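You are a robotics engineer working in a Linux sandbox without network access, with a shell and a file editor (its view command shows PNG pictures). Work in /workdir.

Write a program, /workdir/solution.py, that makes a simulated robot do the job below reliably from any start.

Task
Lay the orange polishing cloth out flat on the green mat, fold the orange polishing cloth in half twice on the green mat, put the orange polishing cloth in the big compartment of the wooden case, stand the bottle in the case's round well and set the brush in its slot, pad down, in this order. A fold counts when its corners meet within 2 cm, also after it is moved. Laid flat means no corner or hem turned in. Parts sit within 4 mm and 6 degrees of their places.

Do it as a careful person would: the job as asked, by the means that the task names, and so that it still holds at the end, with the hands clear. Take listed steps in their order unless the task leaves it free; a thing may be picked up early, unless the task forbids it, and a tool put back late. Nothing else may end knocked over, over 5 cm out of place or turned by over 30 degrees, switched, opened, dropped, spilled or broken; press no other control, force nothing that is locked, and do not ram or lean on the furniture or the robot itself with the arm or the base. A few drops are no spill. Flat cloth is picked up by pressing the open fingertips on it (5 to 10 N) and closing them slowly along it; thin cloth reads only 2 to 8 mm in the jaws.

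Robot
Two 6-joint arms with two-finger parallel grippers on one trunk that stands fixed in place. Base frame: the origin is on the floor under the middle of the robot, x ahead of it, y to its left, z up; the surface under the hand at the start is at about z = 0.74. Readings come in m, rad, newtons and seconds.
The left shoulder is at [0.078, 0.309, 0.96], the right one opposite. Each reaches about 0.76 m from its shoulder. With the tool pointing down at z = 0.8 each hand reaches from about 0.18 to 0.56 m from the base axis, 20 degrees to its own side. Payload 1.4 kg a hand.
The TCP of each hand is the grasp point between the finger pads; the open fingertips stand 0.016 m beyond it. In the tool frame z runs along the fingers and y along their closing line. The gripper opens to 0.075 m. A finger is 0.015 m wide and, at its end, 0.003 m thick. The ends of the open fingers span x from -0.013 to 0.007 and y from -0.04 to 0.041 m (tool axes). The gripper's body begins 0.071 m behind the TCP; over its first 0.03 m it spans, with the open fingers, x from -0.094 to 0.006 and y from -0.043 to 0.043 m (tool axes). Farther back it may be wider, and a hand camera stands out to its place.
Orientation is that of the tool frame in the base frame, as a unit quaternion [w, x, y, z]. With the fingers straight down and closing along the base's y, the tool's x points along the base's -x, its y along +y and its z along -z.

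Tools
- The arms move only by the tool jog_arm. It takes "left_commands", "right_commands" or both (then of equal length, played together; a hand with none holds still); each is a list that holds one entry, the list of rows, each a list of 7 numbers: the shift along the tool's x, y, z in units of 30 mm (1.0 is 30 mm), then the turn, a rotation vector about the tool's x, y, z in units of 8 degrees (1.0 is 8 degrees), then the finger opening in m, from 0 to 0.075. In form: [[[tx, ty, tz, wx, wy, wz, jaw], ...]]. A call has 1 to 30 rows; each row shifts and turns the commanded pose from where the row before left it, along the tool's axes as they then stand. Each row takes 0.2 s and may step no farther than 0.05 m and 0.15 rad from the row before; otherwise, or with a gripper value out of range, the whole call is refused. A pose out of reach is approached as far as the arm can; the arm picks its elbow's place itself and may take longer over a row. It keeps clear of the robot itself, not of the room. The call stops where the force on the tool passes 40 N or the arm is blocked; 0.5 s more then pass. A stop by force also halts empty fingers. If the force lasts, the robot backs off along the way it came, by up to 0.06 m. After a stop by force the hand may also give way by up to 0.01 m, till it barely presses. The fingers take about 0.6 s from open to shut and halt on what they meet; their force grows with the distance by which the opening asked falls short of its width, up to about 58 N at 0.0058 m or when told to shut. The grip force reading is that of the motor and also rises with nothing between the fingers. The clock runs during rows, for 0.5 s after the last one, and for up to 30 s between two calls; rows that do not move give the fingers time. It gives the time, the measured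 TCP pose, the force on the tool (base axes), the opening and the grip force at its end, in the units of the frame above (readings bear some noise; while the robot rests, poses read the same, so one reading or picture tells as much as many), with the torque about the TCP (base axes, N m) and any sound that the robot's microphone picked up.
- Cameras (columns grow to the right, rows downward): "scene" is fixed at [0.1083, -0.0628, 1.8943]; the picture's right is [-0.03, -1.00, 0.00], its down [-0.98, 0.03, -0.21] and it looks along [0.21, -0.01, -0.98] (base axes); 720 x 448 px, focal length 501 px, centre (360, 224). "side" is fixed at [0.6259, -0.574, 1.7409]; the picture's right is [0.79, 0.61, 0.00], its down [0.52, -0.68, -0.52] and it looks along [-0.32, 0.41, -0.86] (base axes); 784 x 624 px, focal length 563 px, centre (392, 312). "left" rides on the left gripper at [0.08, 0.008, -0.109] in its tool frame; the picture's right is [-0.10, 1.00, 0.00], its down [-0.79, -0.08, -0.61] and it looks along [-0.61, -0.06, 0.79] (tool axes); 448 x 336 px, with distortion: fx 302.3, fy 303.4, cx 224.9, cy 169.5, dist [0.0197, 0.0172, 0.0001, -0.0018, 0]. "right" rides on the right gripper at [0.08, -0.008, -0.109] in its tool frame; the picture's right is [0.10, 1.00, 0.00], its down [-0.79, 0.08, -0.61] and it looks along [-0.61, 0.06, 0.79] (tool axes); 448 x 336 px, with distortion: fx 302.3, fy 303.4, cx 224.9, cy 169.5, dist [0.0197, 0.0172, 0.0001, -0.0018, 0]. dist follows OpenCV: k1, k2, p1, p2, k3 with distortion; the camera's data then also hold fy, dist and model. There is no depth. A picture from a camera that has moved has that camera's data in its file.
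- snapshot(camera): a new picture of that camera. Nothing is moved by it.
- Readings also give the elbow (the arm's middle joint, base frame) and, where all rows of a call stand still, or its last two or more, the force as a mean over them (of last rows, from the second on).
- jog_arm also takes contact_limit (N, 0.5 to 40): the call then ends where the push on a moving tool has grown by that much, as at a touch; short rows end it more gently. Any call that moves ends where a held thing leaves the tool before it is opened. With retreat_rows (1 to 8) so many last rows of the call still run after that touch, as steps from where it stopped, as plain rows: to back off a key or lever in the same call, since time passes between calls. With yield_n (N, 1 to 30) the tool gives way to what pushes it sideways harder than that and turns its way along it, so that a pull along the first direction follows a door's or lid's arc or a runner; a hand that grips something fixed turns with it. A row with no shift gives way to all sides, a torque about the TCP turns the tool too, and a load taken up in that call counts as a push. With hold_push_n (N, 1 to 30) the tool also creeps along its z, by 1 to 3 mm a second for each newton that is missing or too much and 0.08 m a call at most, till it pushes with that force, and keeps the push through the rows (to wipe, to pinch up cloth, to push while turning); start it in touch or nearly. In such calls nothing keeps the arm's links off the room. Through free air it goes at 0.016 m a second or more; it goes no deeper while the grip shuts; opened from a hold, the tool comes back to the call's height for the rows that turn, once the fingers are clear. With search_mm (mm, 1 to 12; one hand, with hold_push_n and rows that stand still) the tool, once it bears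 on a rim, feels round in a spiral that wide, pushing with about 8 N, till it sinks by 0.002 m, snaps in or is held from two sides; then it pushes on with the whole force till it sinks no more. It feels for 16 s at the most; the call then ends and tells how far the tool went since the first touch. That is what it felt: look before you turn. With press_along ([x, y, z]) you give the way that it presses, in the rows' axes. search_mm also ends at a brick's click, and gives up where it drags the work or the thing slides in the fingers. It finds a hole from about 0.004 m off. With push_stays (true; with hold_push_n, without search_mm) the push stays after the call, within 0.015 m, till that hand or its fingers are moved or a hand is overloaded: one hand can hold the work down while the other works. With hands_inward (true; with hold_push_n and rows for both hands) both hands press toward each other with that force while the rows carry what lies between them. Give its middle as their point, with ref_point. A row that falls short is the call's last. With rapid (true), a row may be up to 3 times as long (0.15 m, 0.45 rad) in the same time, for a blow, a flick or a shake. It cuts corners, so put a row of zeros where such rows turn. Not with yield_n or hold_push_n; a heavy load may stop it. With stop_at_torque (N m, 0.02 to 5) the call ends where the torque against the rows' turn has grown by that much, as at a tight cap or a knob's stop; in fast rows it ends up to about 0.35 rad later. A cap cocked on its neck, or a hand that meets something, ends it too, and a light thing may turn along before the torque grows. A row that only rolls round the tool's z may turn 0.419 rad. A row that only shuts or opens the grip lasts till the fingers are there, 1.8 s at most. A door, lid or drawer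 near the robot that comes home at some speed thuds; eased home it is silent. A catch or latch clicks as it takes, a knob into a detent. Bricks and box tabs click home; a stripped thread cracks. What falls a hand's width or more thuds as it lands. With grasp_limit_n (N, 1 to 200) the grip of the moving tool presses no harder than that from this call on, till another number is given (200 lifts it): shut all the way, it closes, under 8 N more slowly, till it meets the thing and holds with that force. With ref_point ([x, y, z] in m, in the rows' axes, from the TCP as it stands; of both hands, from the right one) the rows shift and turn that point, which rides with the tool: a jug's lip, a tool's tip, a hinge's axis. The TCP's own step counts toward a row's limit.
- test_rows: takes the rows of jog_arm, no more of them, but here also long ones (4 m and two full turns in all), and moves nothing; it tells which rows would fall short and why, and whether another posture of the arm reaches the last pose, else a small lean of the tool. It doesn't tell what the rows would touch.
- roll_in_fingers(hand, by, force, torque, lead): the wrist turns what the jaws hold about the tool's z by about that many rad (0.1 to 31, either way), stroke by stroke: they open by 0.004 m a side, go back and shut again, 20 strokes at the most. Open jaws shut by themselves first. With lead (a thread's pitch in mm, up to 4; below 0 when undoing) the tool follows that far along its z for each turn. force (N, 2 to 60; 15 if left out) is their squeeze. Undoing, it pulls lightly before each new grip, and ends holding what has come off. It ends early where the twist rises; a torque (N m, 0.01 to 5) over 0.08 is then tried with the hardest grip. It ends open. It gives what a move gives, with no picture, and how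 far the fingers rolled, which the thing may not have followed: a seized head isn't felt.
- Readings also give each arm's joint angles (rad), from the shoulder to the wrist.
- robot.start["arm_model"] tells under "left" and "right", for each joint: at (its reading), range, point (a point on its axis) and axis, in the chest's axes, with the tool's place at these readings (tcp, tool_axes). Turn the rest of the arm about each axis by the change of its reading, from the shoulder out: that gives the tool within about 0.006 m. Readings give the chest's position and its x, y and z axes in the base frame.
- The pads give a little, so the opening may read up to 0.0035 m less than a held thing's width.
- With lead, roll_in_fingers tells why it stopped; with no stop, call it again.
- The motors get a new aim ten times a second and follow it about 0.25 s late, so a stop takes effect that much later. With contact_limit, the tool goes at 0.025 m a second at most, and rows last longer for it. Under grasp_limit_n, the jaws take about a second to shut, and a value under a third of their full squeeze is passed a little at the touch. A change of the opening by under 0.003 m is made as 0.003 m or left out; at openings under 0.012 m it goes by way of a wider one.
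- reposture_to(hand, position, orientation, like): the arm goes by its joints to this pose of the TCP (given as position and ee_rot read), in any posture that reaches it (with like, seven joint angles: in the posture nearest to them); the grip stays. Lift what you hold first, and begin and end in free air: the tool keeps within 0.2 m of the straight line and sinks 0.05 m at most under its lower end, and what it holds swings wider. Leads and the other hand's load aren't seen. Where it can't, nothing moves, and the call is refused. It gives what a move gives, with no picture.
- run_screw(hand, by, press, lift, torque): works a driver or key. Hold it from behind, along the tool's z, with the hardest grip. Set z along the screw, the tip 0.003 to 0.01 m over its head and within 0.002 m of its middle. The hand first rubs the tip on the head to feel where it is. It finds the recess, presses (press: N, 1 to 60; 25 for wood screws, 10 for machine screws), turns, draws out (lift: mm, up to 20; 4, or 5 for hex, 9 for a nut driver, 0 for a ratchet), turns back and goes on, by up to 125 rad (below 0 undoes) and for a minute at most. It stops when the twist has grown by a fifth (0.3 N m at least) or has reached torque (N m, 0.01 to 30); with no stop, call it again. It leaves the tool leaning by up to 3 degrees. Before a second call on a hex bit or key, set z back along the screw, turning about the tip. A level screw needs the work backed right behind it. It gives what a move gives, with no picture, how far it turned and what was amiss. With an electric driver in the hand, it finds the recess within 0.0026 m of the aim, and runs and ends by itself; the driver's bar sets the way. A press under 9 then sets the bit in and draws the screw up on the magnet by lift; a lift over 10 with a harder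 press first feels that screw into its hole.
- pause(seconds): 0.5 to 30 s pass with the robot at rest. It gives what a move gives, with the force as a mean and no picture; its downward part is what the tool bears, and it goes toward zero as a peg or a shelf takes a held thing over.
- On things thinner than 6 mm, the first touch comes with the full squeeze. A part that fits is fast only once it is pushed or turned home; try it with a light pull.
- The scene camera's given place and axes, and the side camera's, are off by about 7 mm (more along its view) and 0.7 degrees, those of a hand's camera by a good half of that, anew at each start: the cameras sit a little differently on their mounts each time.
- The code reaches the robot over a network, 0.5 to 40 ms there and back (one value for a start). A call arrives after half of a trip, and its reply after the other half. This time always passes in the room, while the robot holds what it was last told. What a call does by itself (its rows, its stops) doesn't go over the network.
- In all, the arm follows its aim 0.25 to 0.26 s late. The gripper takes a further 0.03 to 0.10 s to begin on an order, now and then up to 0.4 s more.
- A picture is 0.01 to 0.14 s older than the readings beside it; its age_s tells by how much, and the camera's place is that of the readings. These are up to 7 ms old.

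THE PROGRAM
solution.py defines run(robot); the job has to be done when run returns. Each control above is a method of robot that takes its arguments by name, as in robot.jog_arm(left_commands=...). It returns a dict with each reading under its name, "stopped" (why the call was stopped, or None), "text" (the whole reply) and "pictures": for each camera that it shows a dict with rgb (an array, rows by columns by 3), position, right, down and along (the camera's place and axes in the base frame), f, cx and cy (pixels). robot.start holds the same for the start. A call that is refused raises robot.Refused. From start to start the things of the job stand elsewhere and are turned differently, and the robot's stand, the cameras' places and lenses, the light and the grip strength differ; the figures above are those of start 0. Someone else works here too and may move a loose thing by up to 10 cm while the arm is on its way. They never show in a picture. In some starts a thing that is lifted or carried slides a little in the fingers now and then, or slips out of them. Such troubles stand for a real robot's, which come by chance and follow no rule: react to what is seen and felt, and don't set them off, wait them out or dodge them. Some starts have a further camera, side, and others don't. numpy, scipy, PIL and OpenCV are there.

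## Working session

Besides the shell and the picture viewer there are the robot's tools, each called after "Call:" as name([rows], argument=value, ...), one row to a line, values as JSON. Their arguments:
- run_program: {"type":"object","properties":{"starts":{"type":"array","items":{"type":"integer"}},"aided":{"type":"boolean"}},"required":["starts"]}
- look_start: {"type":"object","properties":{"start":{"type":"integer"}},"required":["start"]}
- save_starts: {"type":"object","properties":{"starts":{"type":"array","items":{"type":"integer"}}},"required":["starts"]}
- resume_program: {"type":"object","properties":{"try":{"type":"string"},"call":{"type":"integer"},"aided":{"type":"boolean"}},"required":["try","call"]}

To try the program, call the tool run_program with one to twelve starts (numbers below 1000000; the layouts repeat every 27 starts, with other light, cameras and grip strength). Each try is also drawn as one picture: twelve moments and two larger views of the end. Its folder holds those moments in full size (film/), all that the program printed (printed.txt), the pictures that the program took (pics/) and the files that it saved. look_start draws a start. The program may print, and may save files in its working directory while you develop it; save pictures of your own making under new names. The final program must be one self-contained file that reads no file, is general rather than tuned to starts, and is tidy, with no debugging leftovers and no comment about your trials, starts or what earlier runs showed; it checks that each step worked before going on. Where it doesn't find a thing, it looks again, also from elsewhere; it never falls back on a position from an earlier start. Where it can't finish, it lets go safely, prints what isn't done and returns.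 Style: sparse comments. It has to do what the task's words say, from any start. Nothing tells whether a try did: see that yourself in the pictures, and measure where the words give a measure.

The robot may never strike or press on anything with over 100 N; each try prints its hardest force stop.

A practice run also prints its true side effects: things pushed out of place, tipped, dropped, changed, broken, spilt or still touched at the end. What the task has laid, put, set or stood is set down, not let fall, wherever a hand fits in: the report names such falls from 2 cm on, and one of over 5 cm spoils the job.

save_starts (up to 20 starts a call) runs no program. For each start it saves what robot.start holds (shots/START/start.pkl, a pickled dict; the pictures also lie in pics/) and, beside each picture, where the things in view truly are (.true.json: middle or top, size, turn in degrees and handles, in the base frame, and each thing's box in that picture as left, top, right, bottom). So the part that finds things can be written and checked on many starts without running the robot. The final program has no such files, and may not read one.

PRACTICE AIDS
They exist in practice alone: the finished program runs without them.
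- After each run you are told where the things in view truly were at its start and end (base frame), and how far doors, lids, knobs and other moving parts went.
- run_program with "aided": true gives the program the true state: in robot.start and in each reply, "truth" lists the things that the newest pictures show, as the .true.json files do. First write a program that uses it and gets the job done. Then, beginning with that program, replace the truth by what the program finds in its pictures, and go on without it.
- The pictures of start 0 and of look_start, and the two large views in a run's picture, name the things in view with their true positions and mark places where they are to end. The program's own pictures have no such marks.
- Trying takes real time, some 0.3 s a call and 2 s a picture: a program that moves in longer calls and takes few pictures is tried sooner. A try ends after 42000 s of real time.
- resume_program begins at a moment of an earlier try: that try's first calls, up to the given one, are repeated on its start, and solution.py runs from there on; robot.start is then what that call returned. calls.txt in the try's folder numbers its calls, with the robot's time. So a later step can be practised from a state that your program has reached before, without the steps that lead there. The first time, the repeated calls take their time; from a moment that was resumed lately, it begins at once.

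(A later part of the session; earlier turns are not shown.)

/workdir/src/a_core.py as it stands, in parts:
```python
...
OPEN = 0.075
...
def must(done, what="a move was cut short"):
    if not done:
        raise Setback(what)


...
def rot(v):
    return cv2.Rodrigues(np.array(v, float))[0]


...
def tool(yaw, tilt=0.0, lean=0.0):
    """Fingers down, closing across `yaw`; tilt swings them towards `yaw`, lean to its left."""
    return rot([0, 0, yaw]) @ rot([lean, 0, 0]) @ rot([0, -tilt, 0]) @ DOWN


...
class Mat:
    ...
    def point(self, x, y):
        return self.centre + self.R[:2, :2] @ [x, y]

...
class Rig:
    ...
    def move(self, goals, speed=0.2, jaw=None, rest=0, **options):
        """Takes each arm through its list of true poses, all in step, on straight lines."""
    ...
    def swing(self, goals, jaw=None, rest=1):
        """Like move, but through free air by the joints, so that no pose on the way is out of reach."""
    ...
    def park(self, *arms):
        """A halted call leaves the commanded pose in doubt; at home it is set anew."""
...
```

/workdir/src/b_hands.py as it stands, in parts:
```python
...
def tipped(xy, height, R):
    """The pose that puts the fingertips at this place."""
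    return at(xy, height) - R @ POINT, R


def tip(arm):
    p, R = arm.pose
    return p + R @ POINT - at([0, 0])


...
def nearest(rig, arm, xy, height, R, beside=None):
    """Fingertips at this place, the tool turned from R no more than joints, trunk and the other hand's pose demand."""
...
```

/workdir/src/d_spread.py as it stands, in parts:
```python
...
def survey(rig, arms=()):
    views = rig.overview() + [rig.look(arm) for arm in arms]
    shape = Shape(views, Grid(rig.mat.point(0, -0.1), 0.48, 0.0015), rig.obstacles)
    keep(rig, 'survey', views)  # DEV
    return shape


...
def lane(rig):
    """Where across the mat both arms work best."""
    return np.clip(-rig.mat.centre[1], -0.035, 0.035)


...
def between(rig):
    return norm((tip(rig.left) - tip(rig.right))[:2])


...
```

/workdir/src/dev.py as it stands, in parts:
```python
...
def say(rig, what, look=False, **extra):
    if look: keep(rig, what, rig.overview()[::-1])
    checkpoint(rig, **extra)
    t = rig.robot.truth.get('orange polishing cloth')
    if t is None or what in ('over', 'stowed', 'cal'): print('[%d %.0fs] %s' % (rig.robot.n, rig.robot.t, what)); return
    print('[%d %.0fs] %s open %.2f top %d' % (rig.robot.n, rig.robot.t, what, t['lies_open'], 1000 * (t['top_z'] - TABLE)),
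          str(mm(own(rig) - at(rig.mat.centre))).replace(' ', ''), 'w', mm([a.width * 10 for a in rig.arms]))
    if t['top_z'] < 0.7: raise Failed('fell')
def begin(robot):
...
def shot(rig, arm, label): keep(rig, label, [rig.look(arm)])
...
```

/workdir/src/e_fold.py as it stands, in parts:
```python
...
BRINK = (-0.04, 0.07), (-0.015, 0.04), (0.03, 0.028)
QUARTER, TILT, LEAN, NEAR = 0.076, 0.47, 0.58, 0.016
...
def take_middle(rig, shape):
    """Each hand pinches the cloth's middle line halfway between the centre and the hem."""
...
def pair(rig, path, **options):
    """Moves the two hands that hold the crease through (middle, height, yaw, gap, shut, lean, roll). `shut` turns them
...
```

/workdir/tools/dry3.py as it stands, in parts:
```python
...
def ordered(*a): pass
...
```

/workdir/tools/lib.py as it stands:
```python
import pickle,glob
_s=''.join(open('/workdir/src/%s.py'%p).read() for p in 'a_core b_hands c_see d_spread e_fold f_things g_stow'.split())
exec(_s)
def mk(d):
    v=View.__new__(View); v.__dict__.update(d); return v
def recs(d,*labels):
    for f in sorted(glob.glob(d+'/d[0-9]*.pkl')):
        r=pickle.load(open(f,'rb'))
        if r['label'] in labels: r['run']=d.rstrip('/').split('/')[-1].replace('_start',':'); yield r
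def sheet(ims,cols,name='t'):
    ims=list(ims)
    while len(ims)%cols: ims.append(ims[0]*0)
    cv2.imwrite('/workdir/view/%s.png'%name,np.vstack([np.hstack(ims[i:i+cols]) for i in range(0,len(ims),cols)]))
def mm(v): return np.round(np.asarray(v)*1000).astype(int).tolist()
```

```bash
cd /workdir && cat src/c_see.py; cat tools/fp.py; cat tools/lg.sh; cat tools/build.py
```

```text
# ---------------------------------------------------------------- seeing the cloth

SIDE = 0.25
FLAT, STRIP, SQUARE = (SIDE, SIDE), (SIDE / 2, SIDE), (SIDE / 2, SIDE / 2)


def grow(mask, size):
    return cv2.dilate(mask.astype(np.uint8), np.ones((size, size), np.uint8)) > 0


def cloth_pixels(view, dimmest=-1.2):
    """Masks of the cloth and of the bare table or mat; everything else hides the table."""
    red, yellow, light = np.moveaxis(chroma(view.rgb) - view.wood, -1, 0)
    cloth = (red > 0.09 + 0.3 * np.maximum(yellow, 0)) & (light > dimmest)
    mat = red < -0.42
    border = grow(cloth, 5) & grow(mat, 5)
    cloth |= border & (red > -0.1) & (yellow > -0.25) & ~grow(~cloth & ~border & (np.abs(red) < 0.1), 3)
    bare = (mat | border | (np.abs(red - 0.3 * yellow) < 0.1) & (yellow > -0.17) & (light > -1.1)) & ~cloth
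    return cloth & (view.hidden == 0), bare & (view.hidden == 0)


class Corner:
    """A bend of the outline, with straight lines fitted to both its sides."""

    def __init__(self, shape, index):
        ring, step = shape.ring, shape.spacing
        self.index = index
        self.sides, self.lengths, lines, rough, known = [], [], [], [], []
        for sense in (1, -1):
            run = (index + sense * np.arange(int(0.27 / step))) % len(ring)
            near = slice(int(0.007 / step), int(0.034 / step))
            mean, along = fit_line(ring[run[near]])
            lines.append((mean, along))
            rough.append(np.std(cross(along, ring[run[near]] - mean)))
            known.append(shape.sure[run[:near.stop]].mean())
            length = 0.034
            while length < 0.26 and shape.sure[run[int(length / step)]]:
                points = ring[run[near.start:int((length + 0.008) / step)]]
                mean, along = fit_line(points)
                if np.abs(cross(along, points - mean)).max() > 0.002 + 0.015 * length:
                    break
                length += 0.008
            self.sides.append(lines[-1][1])
            self.lengths.append(length)
        (p, u), (q, v) = lines
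        self.angle = np.arccos(np.clip(u @ v, -1, 1))
        self.xy = p + u * cross(q - p, v) / cross(u, v) if abs(cross(u, v)) > 0.3 else ring[index]
        self.inward = unit(u + v)
        self.blunt = np.linalg.norm(ring - self.xy, axis=1).min()
        self.rough, self.known = max(rough), min(known)
        self.cost = ((self.angle - np.pi / 2) / 0.17) ** 2 + (self.blunt / (0.001 + shape.grain)) ** 2
        self.cost += (self.rough / 0.0007) ** 2 + 10 * (1 - self.known) + sum(0.03 / n for n in self.lengths)


def cross(a, b):
    return a[..., 0] * b[..., 1] - a[..., 1] * b[..., 0]


def fit_line(points):
    mean = points.mean(0)
    along = np.linalg.svd(points - mean, full_matrices=False)[2][0]
    return mean, along * np.sign(along @ (points[-1] - points[0]) + 1e-12)


class Shape:
    """The cloth's outline on the table, as these views show it."""

    def __init__(self, views, grid, hidden=(), height=0.001, dimmest=-1.2):
        self.grid, points = grid, grid.points(height)
        seen, free = [], []
        for view in views:
            cloth, bare = cloth_pixels(view, dimmest)
            seen.append(view.sample(cv2.GaussianBlur(cloth.astype(np.float32), (0, 0), 0.6), points))
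            free.append(view.sample(cv2.GaussianBlur(bare.astype(np.float32), (0, 0), 0.6), points))
        self.grain = min(norm(v.pos - points[len(points) // 2, len(points) // 2]) / v.K[0, 0] for v in views)
        self.bare = np.max(free, 0) > 0.5
        mask = (np.max(seen, 0) > 0.5) & ~self.bare
        for centre, half, _ in hidden:
            mask &= (np.abs(grid.xy - centre) > half).any(-1)
        self.mask = ndi.binary_fill_holes(largest(ndi.binary_opening(mask, iterations=1)))
        self.area = self.mask.sum() * grid.step ** 2
        self.corners = []
        if self.area < 0.001:
            return
        self.centre = grid.xy[self.mask].mean(0)
        ring = cv2.findContours(self.mask.astype(np.uint8), cv2.RETR_EXTERNAL, cv2.CHAIN_APPROX_NONE)[0][0][:, 0, ::-1]
        ring = ndi.gaussian_filter1d(grid.origin + ring * grid.step, 1.0, axis=0, mode="wrap")
        run = np.r_[0, np.cumsum(np.linalg.norm(np.roll(ring, -1, 0) - ring, axis=1))]
        self.spacing = 0.001
        even = np.arange(0, run[-1], self.spacing)
        ring = np.stack([np.interp(even, run, np.r_[c, c[0]]) for c in ring.T], 1)
        self.ring = ring = ring if cross(ring, np.roll(ring, -1, 0)).sum() > 0 else ring[::-1]
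        along = unit(np.roll(ring, -8, 0) - np.roll(ring, 8, 0))
        self.inward = np.c_[-along[:, 1], along[:, 0]]
        self.sure = grid.value(self.bare, ring - self.inward * (0.002 + 1.5 * self.grain)) > 0.5
        ahead, behind = unit(np.roll(ring, -18, 0) - ring), unit(ring - np.roll(ring, 18, 0))
        bend = np.arctan2(cross(behind, ahead), (behind * ahead).sum(1))
        peaks = np.nonzero((bend > 0.6) & (bend == ndi.maximum_filter1d(bend, 25, mode="wrap")))[0]
        self.corners = sorted((Corner(self, i) for i in peaks), key=lambda c: c.cost)

    def depth(self):
        """How far each place lies inside the outline."""
        return (ndi.distance_transform_edt(self.mask) - ndi.distance_transform_edt(~self.mask)) * self.grid.step

    def deepest(self, among=True):
        return self.grid.xy.reshape(-1, 2)[np.argmax(self.depth() * among)]

    def box(self):
        """The four outermost points, by their signs along x and y, and how far the outline strays from their sides."""
        yaw = wrap(np.radians(cv2.minAreaRect(self.ring.astype(np.float32))[2]), np.pi / 2)
        keys = (1, 1), (-1, 1), (-1, -1), (1, -1)
        points = np.array([self.ring[np.argmax(self.ring @ way(yaw + heading(key)))] for key in keys])
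        outside = cross(self.ring[:, None] - points, unit(np.roll(points, -1, 0) - points)).max(1)
        return dict(zip(keys, points)), np.abs(outside).max()

    def misfit(self, size, curl=0.0):
        """The pose of the rectangle of this size that fits best, and the outline's greatest distance from it.
        Corners that curl up look short, so they get this allowance."""
        centre, half = self.centre, np.array(size) / 2
        yaw = wrap(np.radians(cv2.minAreaRect(self.ring.astype(np.float32))[2]), np.pi / 2)
        for _ in range(4):
            axes = rot([0, 0, yaw])[:2, :2]
            local = (self.ring - centre) @ axes
            over = np.abs(local) - half
            out = axes.T[np.argmax(over, 1)] * np.sign(local[np.arange(len(local)), np.argmax(over, 1)])[:, None]
            step = np.linalg.lstsq(np.c_[out, cross(self.ring - centre, out)], over.max(1), rcond=None)[0]
            centre, yaw = centre + step[:2], yaw + step[2]
        blunt = [np.linalg.norm(local - half * key, axis=1).min() - self.grain for key in product((-1, 1), repeat=2)]
        stray = np.abs(over.max(1)) - curl * (over.min(1) > -0.03)
        return centre, yaw, max(stray.max(), max(blunt) - curl)

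    def fits(self, size, within):
        return self.area > 0.7 * size[0] * size[1] and self.misfit(size)[2] < within
import sys; sys.path.insert(0,'/workdir/tools')
from lib import *
import os
# fp.py labels cols W run:lo:hi ... : hand pictures and plan views with the true corners
labs,cols,W=sys.argv[1].split(','),int(sys.argv[2]),int(sys.argv[3]); Hh=W*3//4; ims=[]
C=[(255,0,0),(255,255,255),(0,0,0),(255,0,255)]
for a in sys.argv[4:]:
    d,*rg=a.split(':'); lo,hi=map(int,rg) if rg else (0,9999)
    for dd in sorted(glob.glob('/workdir/runs/%s'%d)):
      for r in recs(dd,*labs):
        if not lo<=r['n']<=hi: continue
        vs=[mk(v) for v in r['views']]
        if vs[0].rgb.shape[0]==336:
            im=cv2.resize(vs[0].rgb,(W,Hh),interpolation=cv2.INTER_AREA if W<448 else cv2.INTER_CUBIC); P=vs[0].project(r['own'])*W/448
        else:
            c=np.array(r['truth']['orange polishing cloth']['centre']); v=min(vs,key=lambda v:norm(c-v.pos)/v.K[0,0])
            k=W/(float(os.environ.get('S',0.3))*v.K[0,0]/norm(c-v.pos)); u=v.project(c[None])[0]
            M=np.array([[k,0,W/2-k*u[0]],[0,k,Hh/2-k*u[1]]]); im=cv2.warpAffine(v.rgb,M,(W,Hh),flags=cv2.INTER_CUBIC); P=v.project(r['own'])@M[:,:2].T+M[:,2]
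        im=im[...,::-1].copy()
        for p,c in zip(P,C): cv2.circle(im,tuple(int(x) for x in np.clip(p,-999,999)),2,c,-1)
        cv2.putText(im,'%s %d'%(r['run'],r['n']),(3,12),0,0.4,(255,255,255),1); ims.append(im)
      while len(ims)%int(os.environ.get('G',cols)): ims.append(ims[0]*0)
sheet(ims,cols)
#!/bin/bash
cd /workdir; for d in $(ls -d runs/* | tail -$1); do echo $d; grep -v "unmoved\|   tool\|apart\|${2:-zzzz}" $d/log.txt | cut -c1-170; done
import sys,pickle,base64,glob
# build.py part part ... [@run:n ...]
res=[];parts=[]
for a in sys.argv[1:]:
    if a[0]=='@':
        d,n=a[1:].split(':');n=int(n)
        res.append((n,pickle.load(open(f'/workdir/runs/{d}/state.pkl','rb'))[n]))
    else: parts+=('a_core b_hands c_see d_spread e_fold f_things g_stow h_run dev'.split() if a=='ALL' else [a])
s=''.join(open(f'/workdir/src/{p}.py').read() for p in parts)
if 'dev' in parts: s+='\nRESUME = '+(repr(base64.b64encode(pickle.dumps(res))) if res else 'None')+'\n'
compile(s,'solution.py','exec')
open('/workdir/solution.py','w').write(s)
import symtable,builtins
top=symtable.symtable(s,'s','exec'); known={x.get_name() for x in top.get_symbols() if x.is_assigned() or x.is_imported() or x.is_namespace()}|set(dir(builtins))
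def walk(t):
    for x in t.get_symbols():
        if x.is_global() and x.is_referenced() and x.get_name() not in known: print('UNDEFINED',x.get_name(),'in',t.get_name())
    for c in t.get_children(): walk(c)
walk(top)
import re,collections
print(*['TWICE '+k for k,v in collections.Counter(re.findall(r'^def (\w+)',s,re.M)).items() if v>1 and k not in('run','spreadof')],end='')
```

```bash
cd /workdir && cat src/exp70.py | cut -c1-200; sed -n 55,167p src/old_fold.py | grep -n '"""\|^def' ; for f in 71 72 73; do echo "--- $f"; head -c 1000 src/exp$f.py; done
```

```text
def fold_a(rig, shape, gap=0.046, ease=0.019, inset=0.02, least=0.0):
    mat, places = rig.mat, {}
    corners = shape.box()[0]
    hems = {side: (corners[1, side] + corners[-1, side]) / 2 for side in (1, -1)}
    centre, across = (hems[1] + hems[-1]) / 2, unit(hems[1] - hems[-1])
    yaw = heading(across) - np.pi / 2
    for arm in rig.arms:
        xy = rim(shape, centre, arm.sign * across) - arm.sign * inset * across
        R = pinch_tool(rig, arm, xy, yaw - arm.sign * np.pi / 2, 0.5, least, rig.home(rig.other(arm)), [0])
        print('   TOOL %s %.2f %.2f' % (arm.side, facing(R), np.arccos(-R[2, 2])))
        places[arm], arm.body = (xy, R), wrap(yaw - facing(R))
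    must(hover(rig, places, gap))
    pinch_middle(rig, places, gap, ease)
    shot(rig, rig.left, 'g'); shot(rig, rig.right, 'g'); say(rig, 'pinched1')
    span, middle = between(rig), (tip(rig.left) + tip(rig.right))[:2] / 2

    def go(*path, **options):
        must(rig.move({arm: [nearest(rig, arm, xy + arm.sign * (span / 2 + 0.003 * (height < 0.025)) * way(course + np.pi / 2), height,
                                     rot([0, 0, course - yaw]) @ places[arm][1]) for xy, height, course in path] for arm in rig.arms}, **options))

    x = np.clip(mat.local([0.48, 0])[0], -0.02, 0.1)
    brink, crease = mat.point(rig.edge, lane(rig)), mat.point(x, lane(rig))
    go((middle, 0.06, yaw), (middle, 0.15, yaw), speed=0.1)
    go(*[(xy, 0.15, mat.yaw) for xy in np.linspace(middle, brink - 0.045 * way(mat.yaw), 9)[1:]], rest=2)
    shot(rig, 'side' if 'side' in rig.fixed else 'scene', 'g'); say(rig, 'hang1')
    go(*[(brink + s * way(mat.yaw), height, mat.yaw) for s, height in BRINK],
       (crease - 0.02 * way(mat.yaw), 0.022, mat.yaw), (crease, 0.008, mat.yaw), speed=0.12, rest=1)
    unclasp(rig, rig.arms, 0.02)
    go((crease + 0.03 * way(mat.yaw), 0.01, mat.yaw), (crease + 0.035 * way(mat.yaw), 0.05, mat.yaw), speed=0.08)

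def arch(rig, shape, wide, narrow, push):
    centre, yaw, _ = shape.misfit(STRIP[::-1])
    along = way(yaw + np.pi / 2)
    c0 = own(rig); order = np.lexsort((c0[:, 2], c0[:, 1] > centre[1]))
    def look(s): shot(rig, 'side' if 'side' in rig.fixed else 'scene', 'f'); checkpoint(rig); print('  [%d] %-8s' % (rig.robot.n, s), str(mm((own(rig) - c0)[order])).replace(' ', ''), 'top', mm(rig.ro
    def pose(arm, s, h): return tipped(centre + arm.sign * s * along, h, tool(yaw - arm.sign * np.pi / 2, 0.6))
    print('   margins', [(round(a.margin(pose(a, narrow, 0)), 2), clear(rig, pose(a, wide, 0))) for a in rig.arms], apart({a: pose(a, narrow, 0) for a in rig.arms}))
    must(rig.swing({a: pose(a, wide, 0.05) for a in rig.arms}, jaw=OPEN))
    must(rig.move({a: pose(a, wide, 0.012) for a in rig.arms}, speed=0.1))
    must(rig.send({a: [(a.pressing(pose(a, wide, 0), f), OPEN) for f in np.linspace(0, push, 4)] + [(a.pressing(pose(a, s, 0), push), OPEN) for s in np.linspace(wide, narrow, 10)] for a in rig.arms}))
    shot(rig, rig.left, 'f'); look('pushed')
    must(rig.move({a: [pose(a, narrow, 0.012), pose(a, wide + 0.02, 0.05), pose(a, wide + 0.05, 0.1)] for a in rig.arms}, speed=0.1))
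    rig.park()
    look('free')
    a = rig.left; xy = centre
    P = lambda h: nearest(rig, a, xy, h, tool(yaw, 0.5))
    rig.swing({a: P(0.1)}); rig.move({a: P(0.015)}, speed=0.1); shot(rig, a, 'f')
    rig.grip([a], 0, 10); shot(rig, a, 'f'); look('shut')
    rig.move({a: [P(0.08), P(0.15)]}, speed=0.1, rest=3); look('hang')

def main(robot):
    global LIMIT
    LIMIT = 3000
    rig = begin(robot)
    shape = survey(rig)
    if shape.fits(FLAT, 0.02):
        fold_a(rig, shape); release(rig, rig.arms); shape = survey(rig); say(rig, 'strip')
    arch(rig, shape, 0.07, 0.038, 7)
4:def tunnel(rig, shape, xy, ridge):
5:    """Draws both layers of a hem up into an arch under which a finger fits."""
16:def scoop(rig, xy, ahead, depth, gap):
17:    """Slides the left hand's lower finger under an edge and shuts the hand on it."""
41:def convey(rig, path, yaw, speed=0.12):
42:    """Takes the left fingertips through (xy, height, lean), the hand leaning to the left at least that much."""
53:def fold_twice(rig, shape):
54:    """The left hand takes the strip's left end by its faces and lays it on the right end."""
86:def pack(rig, shape):
87:    """Takes the folded cloth by its crease and draws it over the case's wall into the big compartment."""
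--- 71
def trial(rig, name, steps):
    rig.park(); shape = survey(rig)
    centre, yaw, mis = shape.misfit(STRIP[::-1])
    along, out = way(yaw + np.pi / 2), way(yaw)
    c0 = own(rig); order = np.lexsort((c0[:, 2], c0[:, 1] > centre[1]))
    print(name, 'misfit', mm(mis), str(mm((c0 - at(centre))[order, :2])).replace(' ', ''))
    a = rig.left
    def look(s, cam=None): shot(rig, cam or a, 'f'); checkpoint(rig); print('  [%d] %-8s' % (rig.robot.n, s), str(mm((own(rig) - c0)[order, :2].T[::-1])).replace(' ', ''), 'top', mm(rig.robot.truth['orange polishing cloth']['top_z'] - TABLE), 'w', mm(a.width * 10))
    def pose(arm, s, h): return tipped(centre + arm.sign * s * along, h, tool(yaw - arm.sign * np.pi / 2, np.interp(s, (0.05, 0.11), (0.6, 0.3))))
    def both(s0, s1, push):
        must(rig.swing({b: pose(b, s0, 0.06) for b in rig.arms}, jaw=OPEN))
        must(rig.move({b: pose(b, s0, 0.012) for b in rig.arms}, speed=0.1))
        must(rig.send({b: [(b.pressing(pose(b, s0, 0), f), OPEN)--- 72
def main(robot):
    rig = begin(robot)
    for a in rig.arms:
        s = a.sign; b = -s * a.bearing(rig.mat.centre)
        for q0, roll, z in ((b - 0.38, -1.25, 0.9), (b + 0.3 + 0.1 * (s < 0), 1.3, 0.88)):
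            for e in (1.7, 1.35, 1.15, 1.0, 0.9, 0.82, 0.75, 0.68, 0.6):
                best = min((np.array([q0, sh, e, np.pi - 0.1 - sh - e, np.pi / 2 + 0.3 * np.sign(roll), roll]) for sh in np.arange(0, 1.4, 0.01)), key=lambda q: abs(a.chain(q)[0][0][2] - z))
                rig.swing({a: a.true(a.chain(best)[0])}, rest=2); rig.look(a)
                print(rig.robot.n, a.q, a.joints(a.reading)[0] - a.q, mm(a.chain(a.q)[0][0] - a.reading[0]))
        rig.park(a)
--- 73
def smooth(rig, centre, yaw):
    along = way(yaw + np.pi / 2)
    def pose(arm, s, h): return nearest(rig, arm, centre + 0.015 * way(yaw) + arm.sign * s * along, h, tool(yaw - arm.sign * np.pi / 2, np.interp(s, (0.05, 0.11), (0.6, 0.3))))
    s0, s1, push = 0.075, 0.108, 3
    must(rig.swing({b: pose(b, s0 + 0.03, 0.06) for b in rig.arms}, jaw=OPEN))
    must(rig.move({b: pose(b, s0, 0.012) for b in rig.arms}, speed=0.12))
    must(rig.send({b: [(b.pressing(pose(b, s0, 0), f), OPEN) for f in np.linspace(0, push, 3)] + [(b.pressing(pose(b, s, 0), push), OPEN) for s in np.linspace(s0, s1, 6)] for b in rig.arms}))
    must(rig.move({b: [pose(b, s1 + 0.003, 0.012), pose(b, s1 + 0.03, 0.06)] for b in rig.arms}, speed=0.12))
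    rig.park()

def trial(rig, name, steps, last=False):
    shape = survey(rig); a = rig.right
    centre, yaw, mis = shape.misfit(STRIP)
    crease = rim(shape, centre, way(yaw))
    c0 = own(rig); order = np.lexsort((c0[:, 2], c0[:, 1] > centre[1]))
    print('V', na
```

```bash
cd /workdir && tail -n +12 src/exp71.py | cut -c1-220; echo ------; tail -n +15 src/exp73.py | cut -c1-220; grep -l "^V " runs/*/log.txt; grep -l "pushed" runs/1*/log.txt
```

```text
        must(rig.move({b: pose(b, s0, 0.012) for b in rig.arms}, speed=0.1))
        must(rig.send({b: [(b.pressing(pose(b, s0, 0), f), OPEN) for f in np.linspace(0, push, 4)] + [(b.pressing(pose(b, s, 0), push), OPEN) for s in np.linspace(s0, s1, 10)] for b in rig.arms}))
        must(rig.move({b: [pose(b, s1 + 0.005, 0.012), pose(b, s1 + 0.03, 0.06)] for b in rig.arms}, speed=0.1))
        rig.park(rig.right)
    def place(d):
        xy = centre + d * out
        return xy, next(R for t in np.arange(0, 0.7, 0.05) for R in [tool(yaw, t)] if a.margin(tipped(xy, 0.03, R)) > 0.1)
    def one(d, g0, g1, push, shut=False):
        xy, R = place(d)
        rig.swing({a: tipped(xy, 0.06, R)}, jaw=g0); rig.move({a: tipped(xy, 0.012, R)}, speed=0.12)
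        P = lambda f, h=0: a.pressing(tipped(xy, h, R), f)
        rig.send({a: [(P(f), g0) for f in np.linspace(0, push, 4)] + [(P(push), g) for g in np.linspace(g0, g1, int((g0 - g1) / 0.005) + 1)[1:]] + [(P(0, 0.002), g1)] * 3
                  + [(P(0, 0.003), g) for g in np.linspace(g1, 0, 6)[1:] if shut]})
        rig.move({a: tipped(xy, 0.015, R)}, speed=0.1)
        if not shut: rig.move({a: tipped(xy, 0.04, R)}, speed=0.1, jaw=OPEN)
    for s in steps:
        (both if s[0] == 'both' else one)(*s[1:]); look(s[0], 'side' if s[0] == 'both' else None)
    xy, R = place(steps[-1][1])
    rig.move({a: tipped(xy, 0.035, R)}, speed=0.1); look('up', 'side')
    iron(rig, {a: (xy, R)}, OPEN, push=5)
    both(0.06, 0.11, 3)
    rig.park()

def main(robot):
    global LIMIT
    LIMIT = 3000
    rig = begin(robot)
    trial(rig, 'a', [('crease', 0.042, 0.074, 0.045, 9), ('hems', -0.045, 0.074, 0.045, 9), ('mid', 0, 0.06, 0.03, 9, True)])
    trial(rig, 'c', [('both', 0.06, 0.038, 5), ('mid', 0, 0.074, 0.03, 9, True)])
    trial(rig, 'd', [('mid', 0, 0.074, 0.025, 9, True)])
    trial(rig, 'b', [('hems', -0.045, 0.074, 0.045, 9), ('mid', 0, 0.074, 0.03, 9, True)])
------
    c0 = own(rig); order = np.lexsort((c0[:, 2], c0[:, 1] > centre[1]))
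    print('V', name, 'misfit', mm(mis), str(mm((c0 - at(centre))[order, :2])).replace(' ', ''))
    if mis > 0.02: raise Failed('messy')
    for d, push, kind in steps:
        xy = crease - d * way(yaw); R = pinch_tool(rig, a, xy, yaw, 0.1, flips=[0]); places = {a: (xy, R)}
        rig.swing({a: tipped(xy, 0.04, R)}, jaw=G2)
        if kind == 'push':
            rig.move({a: tipped(xy, 0.01, R)}, speed=0.12)
            P = lambda f, h=0: a.pressing(tipped(xy, h, R), f)
            rig.send({a: [(P(f), G2) for f in np.linspace(0, push, 4)] + [(P(push), g) for g in np.linspace(G2, E2, 6)[1:]] + [(P(0, 0.002), E2)] * 2 + [(P(0, 0.02), E2 + 0.004), (P(0, 0.04), G2)]})
        else:
            pinch(rig, places, G2, push, ease=E2)
        if kind == 'lift':
            rig.move({a: [tipped(xy, 0.04, R), tipped(xy, 0.008, R)]}, speed=0.1)
            print('    w', mm(a.width * 10))
            unclasp(rig, [a], 0.03); rig.move({a: tipped(xy, 0.04, R)}, speed=0.12)
        shot(rig, a, 'f'); checkpoint(rig)
        print('    [%d] %-5s' % (rig.robot.n, kind), str(mm((own(rig) - c0)[order, :2].T[::-1])).replace(' ', ''), 'top', mm(rig.robot.truth['orange polishing cloth']['top_z'] - TABLE), 'w', mm(a.width * 10))
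    try: ok = halved(rig, places) and a.width > 0.002
    except Setback: ok = False
    if ok and last:
        lay_square(rig, yaw, np.arccos(min(1, -R[2, 2]))); release(rig, rig.arms); say(rig, 'SQUARE', True); print('SQ', spreadof(rig))
        return True
    iron(rig, places, push=4)
    smooth(rig, centre, yaw)

def main(robot):
    global LIMIT, TRIAL
    LIMIT = 760
    rig = begin(robot); locate_case(rig)
    shape = spread(rig, False)
    for k in range(6):
        TRIAL = k < 1
        try: fold_once(rig, shape); break
        except Setback as e: print('  setback', e)
        release(rig, rig.arms); shape = survey(rig); print('  flat', mm(shape.misfit(FLAT)[2]))
    release(rig, rig.arms)
    V = dict(a=[(0.055, 9, 'grip')], b=[(0.01, 7, 'push'), (0.055, 9, 'grip')], c=[(0.01, 7, 'lift'), (0.055, 5, 'grip')], d=[(0.03, 9, 'grip')],
             e=[(0.01, 7, 'push'), (0.033, 5, 'push'), (0.058, 5, 'grip')], g=[(0.04, 3, 'grip')], h=[(0.015, 7, 'push'), (0.05, 2, 'grip')])
    names = list(V); k = int(rig.left.error[8] * 1e5) % len(names); names = names[k:] + names[:k]
    for i, n in enumerate(names + ['b', 'e', 'c']):
        if trial(rig, n, V[n], i >= len(names)): break
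    advance(rig, pack, survey(rig), SQUARE)
    say(rig, 'PACKED %s %s' % (is_packed(rig), spreadof(rig)))
runs/166_start12/log.txt
runs/166_start14/log.txt
runs/166_start2/log.txt
runs/166_start27/log.txt
runs/166_start34/log.txt
runs/166_start4/log.txt
runs/166_start43/log.txt
runs/166_start47/log.txt
runs/166_start48/log.txt
runs/159_start9/log.txt
runs/160_start4/log.txt
```

```bash
cd /workdir && for s in 14 12 34 48 47; do echo == $s; grep -A400 -m1 "^V " runs/166_start$s/log.txt | grep -v "unmoved" | cut -c1-135 | head -24; done
```

```text
== 14
V d misfit 5 [[-58,-128],[-62,-126],[-53,126],[-59,126]]
    [168] grip  [[-2,5,-3,-8],[9,11,9,15]] top 24 w 19
  [170] tent r [113, 115] true [123, 116, -116, -128] [-76, -77, -81, -77] w 19
V e misfit 6 [[-55,-130],[-58,-130],[-66,122],[-64,123]]
    [184] push  [[-3,5,-6,0],[7,9,7,6]] top 17 w 459
    [188] push  [[-5,9,-15,-3],[5,9,8,8]] top 20 w 466
    [195] grip  [[8,25,-32,-14],[7,11,7,11]] top 42 w 22
  [197] tent r [103, 105] true [107, 88, -96, -114] [-54, -60, -53, -54] w 22
V g misfit 6 [[-57,-131],[-59,-128],[-65,125],[-67,125]]
    [214] grip  [[4,2,-3,-4],[16,18,22,24]] top 31 w 33
  [216] tent r [113, 109] true [123, 122, -122, -123] [-55, -55, -61, -61] w 33
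V h misfit 12 [[-47,-137],[-47,-137],[-75,115],[-74,117]]
    [230] push  [[1,1,-3,-3],[8,10,13,13]] top 17 w 462
    [237] grip  [[15,15,-15,-8],[24,27,26,31]] top 42 w 26
  [239] tent r [98, 95] true [111, 102, -111, -112] [-38, -47, -43, -41] w 26
V a misfit 12 [[-46,-134],[-44,-140],[-73,119],[-77,112]]
    [256] grip  [[3,19,-2,-19],[4,-2,3,-4]] top 28 w 19
  [258] tent r [120, 117] true [126, 103, -109, -123] [-55, -70, -64, -59] w 19
   ! stopped 260 row 3 (right hand): the force on the tool passed its limit at 40 N (the reading ['trial', 'iron', 'send'] [0.2, 0.0, -
V b misfit 7 [[-41,-133],[-44,-134],[-72,120],[-80,114]]
    [273] push  [[2,2,0,1],[8,11,12,12]] top 23 w 455
    [280] grip  [[10,15,-10,-6],[24,29,12,15]] top 36 w 33
  [282] tent r [110, 101] true [115, 113, -112, -116] [-48, -54, -35, -37] w 33
V c misfit 8 [[-28,-139],[-25,-139],[-91,103],[-89,105]]
== 12
V d misfit 6 [[-53,-132],[-62,-122],[-59,121],[-63,130]]
    [168] grip  [[0,2,0,-6],[19,21,12,17]] top 25 w 18
  [170] tent r [109, 117] true [121, 118, -115, -131] [-78, -78, -77, -69] w 18
V e misfit 6 [[-46,-134],[-56,-126],[-66,119],[-69,125]]
    [184] push  [[-2,-2,-2,-4],[9,11,10,11]] top 17 w 456
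    [188] push  [[-2,0,-2,-13],[14,15,12,11]] top 22 w 459
    [195] grip  [[13,22,-12,-30],[10,11,13,9]] top 41 w 27
  [197] tent r [103, 102] true [103, 91, -94, -111] [-52, -60, -52, -45] w 27
V g misfit 6 [[-48,-133],[-56,-131],[-66,122],[-72,123]]
    [214] grip  [[8,7,-10,-10],[15,19,11,13]] top 34 w 21
  [216] tent r [107, 108] true [112, 110, -116, -117] [-76, -71, -67, -62] w 21
V h misfit 6 [[-48,-134],[-52,-134],[-70,120],[-74,120]]
    [230] push  [[1,2,-2,-2],[10,12,8,8]] top 23 w 456
    [237] grip  [[9,22,-10,-10],[16,23,11,11]] top 34 w 24
  [239] tent r [107, 104] true [111, 110, -104, -117] [-64, -61, -51, -55] w 24
V a misfit 6 [[-44,-136],[-44,-133],[-76,116],[-79,118]]
    [256] grip  [[3,16,-4,-17],[4,1,4,1]] top 28 w 18
  [258] tent r [117, 119] true [120, 109, -109, -126] [-61, -69, -63, -61] w 18
V b misfit 6 [[-45,-137],[-48,-130],[-75,115],[-79,121]]
    [272] push  [[1,10,0,-6],[6,5,8,10]] top 21 w 459
    [279] grip  [[18,27,-36,-52],[-2,-2,-14,-12]] top 57 w 21
  [281] tent r [105, 103] true [78, 69, -88, -105] [-89, -93, -71, -70] w 21
V c misfit 5 [[-33,-137],[-34,-135],[-84,110],[-85,114]]
    w 27
== 34
V g misfit 6 [[-61,-124],[-55,-128],[-58,129],[-62,128]]
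    [168] grip  [[4,0,-5,-3],[24,26,16,19]] top 36 w 29
  [170] tent r [109, 116] true [120, 119, -119, -126] [-57, -57, -53, -45] w 29
V h misfit 6 [[-65,-125],[-60,-130],[-60,128],[-62,131]]
    [184] push  [[3,2,0,-1],[7,7,16,19]] top 17 w 458
    [191] grip  [[10,-5,-12,-25],[57,50,20,24]] top 39 w 19
  [193] tent r [104, 119] true [116, 105, -112, -132] [-49, -48, -15, -17] w 19
V a misfit 9 [[-62,-125],[-42,-135],[-60,130],[-61,121]]
    [210] grip  [[2,2,-12,-8],[13,24,9,9]] top 30 w 19
  [212] tent r [110, 120] true [113, 109, -118, -130] [-52, -52, -47, -18] w 19
V b misfit 8 [[-60,-129],[-32,-131],[-69,125],[-67,121]]
    [226] push  [[-2,1,1,0],[12,12,11,8]] top 17 w 461
    [233] grip  [[5,3,-19,-20],[11,13,0,-3]] top 30 w 19
  [235] tent r [107, 115] true [103, 98, -116, -123] [-63, -65, -54, -25] w 19
V c misfit 11 [[-47,-133],[-14,-141],[-81,116],[-79,107]]
    w 58
    [255] lift  [[12,7,4,5],[8,9,18,14]] top 23 w 301
    [262] grip  [[63,22,-10,-2],[-32,-11,44,24]] top 40 w 22
  [264] tent r [103, 107] true [105, 104, -48, -106] [-38, -21, -87, -45] w 22
V d misfit 12 [[-70,-118],[-32,-139],[-55,134],[-67,114]]
    [281] grip  [[-1,9,-13,-15],[17,18,6,5]] top 30 w 19
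  [283] tent r [108, 115] true [120, 98, -114, -126] [-70, -83, -76, -38] w 19
V e misfit 12 [[-56,-127],[-18,-140],[-76,105],[-73,127]]
    [297] push  [[3,6,3,1],[9,9,10,15]] top 21 w 461
== 48
V a misfit 8 [[-41,-135],[-55,-125],[-67,125],[-61,120]]
    [168] grip  [[4,1,-8,-8],[29,30,18,15]] top 43 w 22
  [170] tent r [110, 112] true [118, 113, -117, -126] [-46, -43, -34, -21] w 22
V b misfit 11 [[-44,-138],[-56,-129],[-68,125],[-65,116]]
    [184] push  [[1,3,-2,0],[8,11,7,5]] top 18 w 456
    [191] grip  [[0,12,-13,0],[10,12,11,11]] top 31 w 15
  [193] tent r [114, 117] true [117, 114, -113, -134] [-55, -59, -53, -44] w 15
V c misfit 9 [[-51,-136],[-59,-127],[-68,126],[-65,117]]
    w 12
    [213] lift  [[0,0,-1,0],[18,21,4,3]] top 21 w 301
    [220] grip  [[14,15,-13,-11],[19,24,6,5]] top 34 w 105
  [222] tent r [114, 102] true [114, 106, -106, -116] [-65, -63, -46, -42] w 105
V d misfit 7 [[-48,-137],[-51,-130],[-76,120],[-74,113]]
    [239] grip  [[-1,2,-4,-3],[20,21,14,13]] top 26 w 15
  [241] tent r [110, 113] true [118, 114, -124, -134] [-81, -80, -72, -70] w 15
V e misfit 7 [[-48,-137],[-51,-129],[-77,123],[-73,115]]
    [255] push  [[1,1,0,0],[11,10,11,9]] top 15 w 459
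    [259] push  [[5,5,1,1],[25,24,24,21]] top 26 w 465
    [266] grip  [[15,24,-19,-7],[30,31,35,34]] top 47 w 28
  [268] tent r [100, 102] true [106, 102, -99, -116] [-33, -35, -36, -34] w 28
V g misfit 6 [[-54,-132],[-57,-126],[-70,128],[-68,122]]
    [285] grip  [[1,9,-11,0],[10,11,7,6]] top 26 w 15
  [287] tent r [114, 113] true [120, 112, -111, -126] [-74, -80, -70, -68] w 15
V h misfit 6 [[-51,-132],[-52,-129],[-71,122],[-74,123]]
== 47
V d misfit 6 [[-55,-129],[-58,-126],[-57,126],[-51,126]]
    [201] grip  [[1,5,-9,0],[10,12,11,11]] top 25 w 18
  [203] tent r [114, 113] true [124, 115, -117, -125] [-66, -73, -75, -73] w 18
V e misfit 6 [[-60,-129],[-60,-129],[-63,124],[-57,126]]
    [217] push  [[2,3,-2,-1],[11,12,14,12]] top 18 w 458
    [221] push  [[5,6,-5,-4],[25,27,28,27]] top 34 w 462
    [228] grip  [[13,15,-19,-13],[43,46,32,34]] top 52 w 24
  [230] tent r [100, 98] true [111, 103, -108, -110] [-25, -33, -21, -23] w 24
V g misfit 6 [[-49,-131],[-47,-136],[-70,121],[-74,114]]
    [247] grip  [[3,10,-2,-12],[6,7,5,1]] top 25 w 18
  [249] tent r [116, 112] true [125, 109, -117, -120] [-68, -78, -74, -76] w 18
V h misfit 6 [[-53,-132],[-50,-133],[-75,116],[-70,121]]
    [263] push  [[4,2,-3,-3],[12,13,10,8]] top 17 w 458
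    [270] grip  [[1,9,-12,-3],[14,12,8,9]] top 24 w 18
  [272] tent r [118, 115] true [124, 105, -114, -125] [-62, -72, -65, -65] w 18
   ! stopped 274 row 2 (right hand): the force on the tool passed its limit at 40 N (the reading ['trial', 'iron', 'send'] [0.1, -0.8, 
V a misfit 6 [[-50,-131],[-49,-134],[-75,116],[-69,122]]
    [290] grip  [[19,18,-7,-11],[-2,1,24,23]] top 29 w 21
  [292] tent r [109, 106] true [115, 113, -97, -103] [-40, -45, -72, -69] w 21
   ! stopped 294 row 3 (right hand): the force on the tool passed its limit at 41 N (the reading ['trial', 'iron', 'send'] [0.5, -0.6, 
V b misfit 7 [[-66,-121],[-65,-123],[-58,128],[-52,132]]
    [307] push  [[1,2,-9,-9],[9,11,8,7]] top 19 w 465
    [314] grip  [[16,16,-65,-38],[4,6,-28,-16]] top 53 w 21
  [316] tent r [107, 106] true [86, 51, -99, -101] [-76, -92, -65, -62] w 21
```

```bash
cd /workdir && cat > src/exp81.py <<'EOF'
def duo(rig, path, **options):
    def pose(arm, x, height, gap, tilt=TILT, dip=0.0):
        R = rot([0, 0, rig.mat.yaw]) @ rot([0, dip, 0]) @ tool(-arm.sign * np.pi / 2, tilt)
        return tipped(rig.mat.point(x, lane(rig) + arm.sign * gap / 2), height, R)
    must(rig.move({arm: [pose(arm, *step) for step in path] for arm in rig.arms}, **options))

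def front(rig, what, xy, arm=None):
    arm = arm or rig.right
    rig.swing({arm: nearest(rig, arm, xy, 0.085, tool(0.0, 0.6))}, jaw=OPEN); shot(rig, arm, 'f'); say(rig, what)

def main(robot):
    global LIMIT
    LIMIT = 900
    rig = begin(robot)
    shape = survey(rig); say(rig, 'flat'); ordered(rig)
    mat, (left, right) = rig.mat, rig.arms
    third = 'side' if 'side' in rig.fixed else 'scene'
    take_middle(rig, shape)
    gap, middle, yaw = between(rig), (tip(left) + tip(right))[:2] / 2, mat.yaw
    pair(rig, [(middle - [0.01, 0], 0.06, yaw, gap), (mat.point(-0.078, lane(rig)), 0.14, yaw, gap)], speed=0.1)
    X = 0.0
    duo(rig, [(rig.edge + s, height, gap) for s, height in ((-0.045, 0.14), *BRINK)] + [(X - 0.015, 0.02, gap), (X, 0.008, gap)], speed=0.12, rest=2)
    shot(rig, left, 'f'); shot(rig, third, 'f'); say(rig, 'down1')
    duo(rig, [(X, 0.008, gap - 0.02, 0.62), (X, 0.008, 0.115, 0.64)], speed=0.06, rest=1)
    shot(rig, left, 'f'); shot(rig, third, 'f'); say(rig, 'half')
    duo(rig, [(X, 0.008, 0.08, 0.64)], speed=0.06, rest=1)
    shot(rig, left, 'f'); shot(rig, third, 'f'); say(rig, 'ruck')
    left.holding = right.holding = 0
    duo(rig, [(X + 0.012, 0.008, 0.08, 0.64)], speed=0.06, jaw=0.02, rest=2)
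    duo(rig, [(X + 0.04, 0.012, 0.11, 0.6), (X + 0.05, 0.06, 0.2, 0.5)], speed=0.06, jaw=0.03)
    shot(rig, left, 'f'); shot(rig, third, 'f'); say(rig, 'free')
    rig.park()
    shot(rig, third, 'f'); say(rig, 'parked')
    front(rig, 'front', mat.point(X - 0.11, lane(rig)))
EOF
python3 tools/build.py ALL exp81 @166_start14:117; grep -n "def lane" -A6 src/d_spread.py; grep -n "def survey" -A14 src/d_spread.py; grep -n "def inspect" -A22 src/*.py | head -40; grep -n "def release" -A12 src/d_spread.py
```

```text
32:def lane(rig):
33-    """Where across the mat both arms work best."""
34-    return np.clip(-rig.mat.centre[1], -0.035, 0.035)
35-
36-
37-def inside(xy, inward, closing, gap):
38-    """The spot nearest to a corner at which both open fingertips stand on the cloth."""
9:def survey(rig, arms=()):
10-    views = rig.overview() + [rig.look(arm) for arm in arms]
11-    shape = Shape(views, Grid(rig.mat.point(0, -0.1), 0.48, 0.0015), rig.obstacles)
12-    keep(rig, 'survey', views)  # DEV
13-    return shape
14-
15-
16-def search(rig):
17-    """Looks for the cloth with the fixed cameras, then with each hand; None if the left hand has fetched it."""
18-    spots = ((rig.right, (0, -0.3)), (rig.right, (-0.15, -0.1)), (rig.right, (0.15, -0.4)), (rig.left, (-0.15, 0.1)),
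19-             (rig.left, (0.15, 0.2)), (rig.left, (0, 0.5)))
20-    shape = survey(rig)
21-    if shape.area < 0.003 and fetch(rig):
22-        return None
23-    for arm, spot in spots:
src/g_stow.py:5:def inspect(rig, arm, point, height=0.15):
src/g_stow.py-6-    """A picture from the hand, taken as steeply over the point as the arm can."""
src/g_stow.py-7-    for tilt in np.arange(-0.1, 1.0, 0.05):
src/g_stow.py-8-        R = tool(arm.bearing(point), tilt)
src/g_stow.py-9-        sight, p = R @ unit([-0.42, 0, 1]), point - R @ arm.lens
src/g_stow.py-10-        pose = p + sight * (TABLE + height - (p + R @ POINT)[2]) / sight[2], R
src/g_stow.py-11-        if arm.margin(pose) > 0.1 and clear(rig, pose):
src/g_stow.py-12-            break
src/g_stow.py-13-    rig.swing({arm: pose})
src/g_stow.py-14-    return rig.look(arm)
src/g_stow.py-15-
src/g_stow.py-16-
src/g_stow.py-17-def vantages(rig):
src/g_stow.py-18-    """Ever new sets of pictures: from the fixed cameras, then from the hand at several places."""
src/g_stow.py-19-    for spot in (None, None, (0, 0.3), (0, 0.5), (0.15, 0.55), (0.15, 0.3), None):
src/g_stow.py-20-        if spot is None:
src/g_stow.py-21-            rig.park()
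src/g_stow.py-22-            yield rig.overview() + [rig.look(rig.left)]
src/g_stow.py-23-        else:
src/g_stow.py-24-            yield [inspect(rig, rig.left, at(rig.mat.point(*spot)), 0.22)]
src/g_stow.py-25-
src/g_stow.py-26-
src/g_stow.py-27-def locate_case(rig):
102:def release(rig, arms):
103-    let_go(rig, arms)
104-    rig.park(*arms)
105-
106-
107-def put_down(rig):
108-    """Lowers whatever cloth the hands hold to the mat before they let go."""
109-    arms = [arm for arm in rig.arms if arm.holding]
110-    if arms:
111-        middle = np.mean([tip(arm)[:2] for arm in arms], 0)
112-        shift = rig.mat.point(*np.clip(rig.mat.local(middle), (-0.08, -0.3), (0.1, 0.08))) - middle
113-        carry(rig, {arm: [[*(tip(arm)[:2] + shift), height, facing(arm.aim[1])] for height in (tip(arm)[2], 0.015)]
114-                    for arm in arms})
```

Call:
resume_program(try="166_start14", call=117, aided=true)

```text
start 14: the program ran to its end; ended at 217 s after 34 calls; force stops 0; side effects: none; picture: runs/184_start14/film.png
truly, at the start (base frame, m): orange polishing cloth middle [0.465, -0.309, 0.757], its own corners [[0.476, -0.193, 0.741], [0.47, -0.289, 0.741], [0.515, -0.383, 0.744], [0.474, -0.254, 0.773]], 24% lying open; green mat top [0.525, -0.055, 0.74], turned -90.0 degrees; big compartment of the wooden case top [0.485, 0.298, 0.75], turned -90.0 degrees; cleaner bottle middle [0.523, 0.543, 0.789], turned -73.0 degrees; record brush middle [0.449, 0.432, 0.76], turned -81.0 degrees; cleaning job tray middle [0.485, 0.31, 0.747], turned -90.0 degrees; wooden case middle [0.485, 0.268, 0.758], turned -90.0 degrees
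truly, at the end (base frame, m): orange polishing cloth middle [0.479, -0.02, 0.745], its own corners [[0.436, 0.106, 0.742], [0.432, -0.142, 0.747], [0.439, -0.148, 0.741], [0.437, 0.099, 0.741]], 44% lying open; green mat top [0.525, -0.055, 0.74], turned -90.0 degrees; big compartment of the wooden case top [0.485, 0.298, 0.75], turned -90.0 degrees; cleaner bottle middle [0.523, 0.543, 0.789], turned -73.0 degrees; record brush middle [0.449, 0.432, 0.76], turned -81.0 degrees; wooden case middle [0.485, 0.268, 0.758], turned -90.0 degrees; cleaning job tray middle [0.485, 0.31, 0.747], turned -90.0 degrees
truly, parts that move: channel one fader slides from 0 (shut) to 70 (open) mm: 0 at the start, 0 to 0 on the way, 0 at the end; channel two fader slides from 0 (shut) to 70 (open) mm: 8 at the start, 8 to 8 on the way, 8 at the end; channel three fader slides from 0 (shut) to 70 (open) mm: 4 at the start, 4 to 4 on the way, 4 at the end; channel four fader slides from 0 (shut) to 70 (open) mm: 0 at the start, 0 to 0 on the way, 0 at the end
```

```bash
cd /workdir && tools/lg.sh 1; S=0.36 G=1 python3 tools/fp.py f 4 400 184_start14
```

```text
runs/184_start14
[122 177s] flat open 1.00 top 9 [[-127,168,1],[-136,-84,7],[118,-93,1],[123,159,2]] w [0, 0]
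  [132] tent l [108, 106] true [105, -103] [-45, -48] w 19
  [133] tent r [106, 107] true [105, -106] [-50, -52] w 19
[133 196s] pinched open 0.83 top 43 [[-107,167,1],[-116,-84,7],[94,-93,1],[101,157,2]] w [19, 19]
[137 204s] down1 open 0.47 top 26 [[-107,166,2],[-113,-87,9],[-108,-92,1],[-106,160,1]] w [19, 19]
[140 205s] half open 0.45 top 26 [[-97,164,2],[-105,-85,8],[-101,-92,1],[-97,158,1]] w [19, 19]
[143 206s] ruck open 0.38 top 32 [[-85,156,2],[-91,-79,7],[-86,-86,1],[-85,149,1]] w [19, 19]
[147 210s] free open 0.44 top 31 [[-88,162,2],[-94,-86,7],[-87,-92,1],[-87,155,1]] w [296, 296]
[149 214s] parked open 0.44 top 31 [[-88,162,2],[-94,-86,7],[-87,-92,1],[-87,155,1]] w [296, 296]
[151 217s] front open 0.44 top 31 [[-88,162,2],[-94,-86,7],[-87,-92,1],[-87,155,1]] w [296, 751]
```

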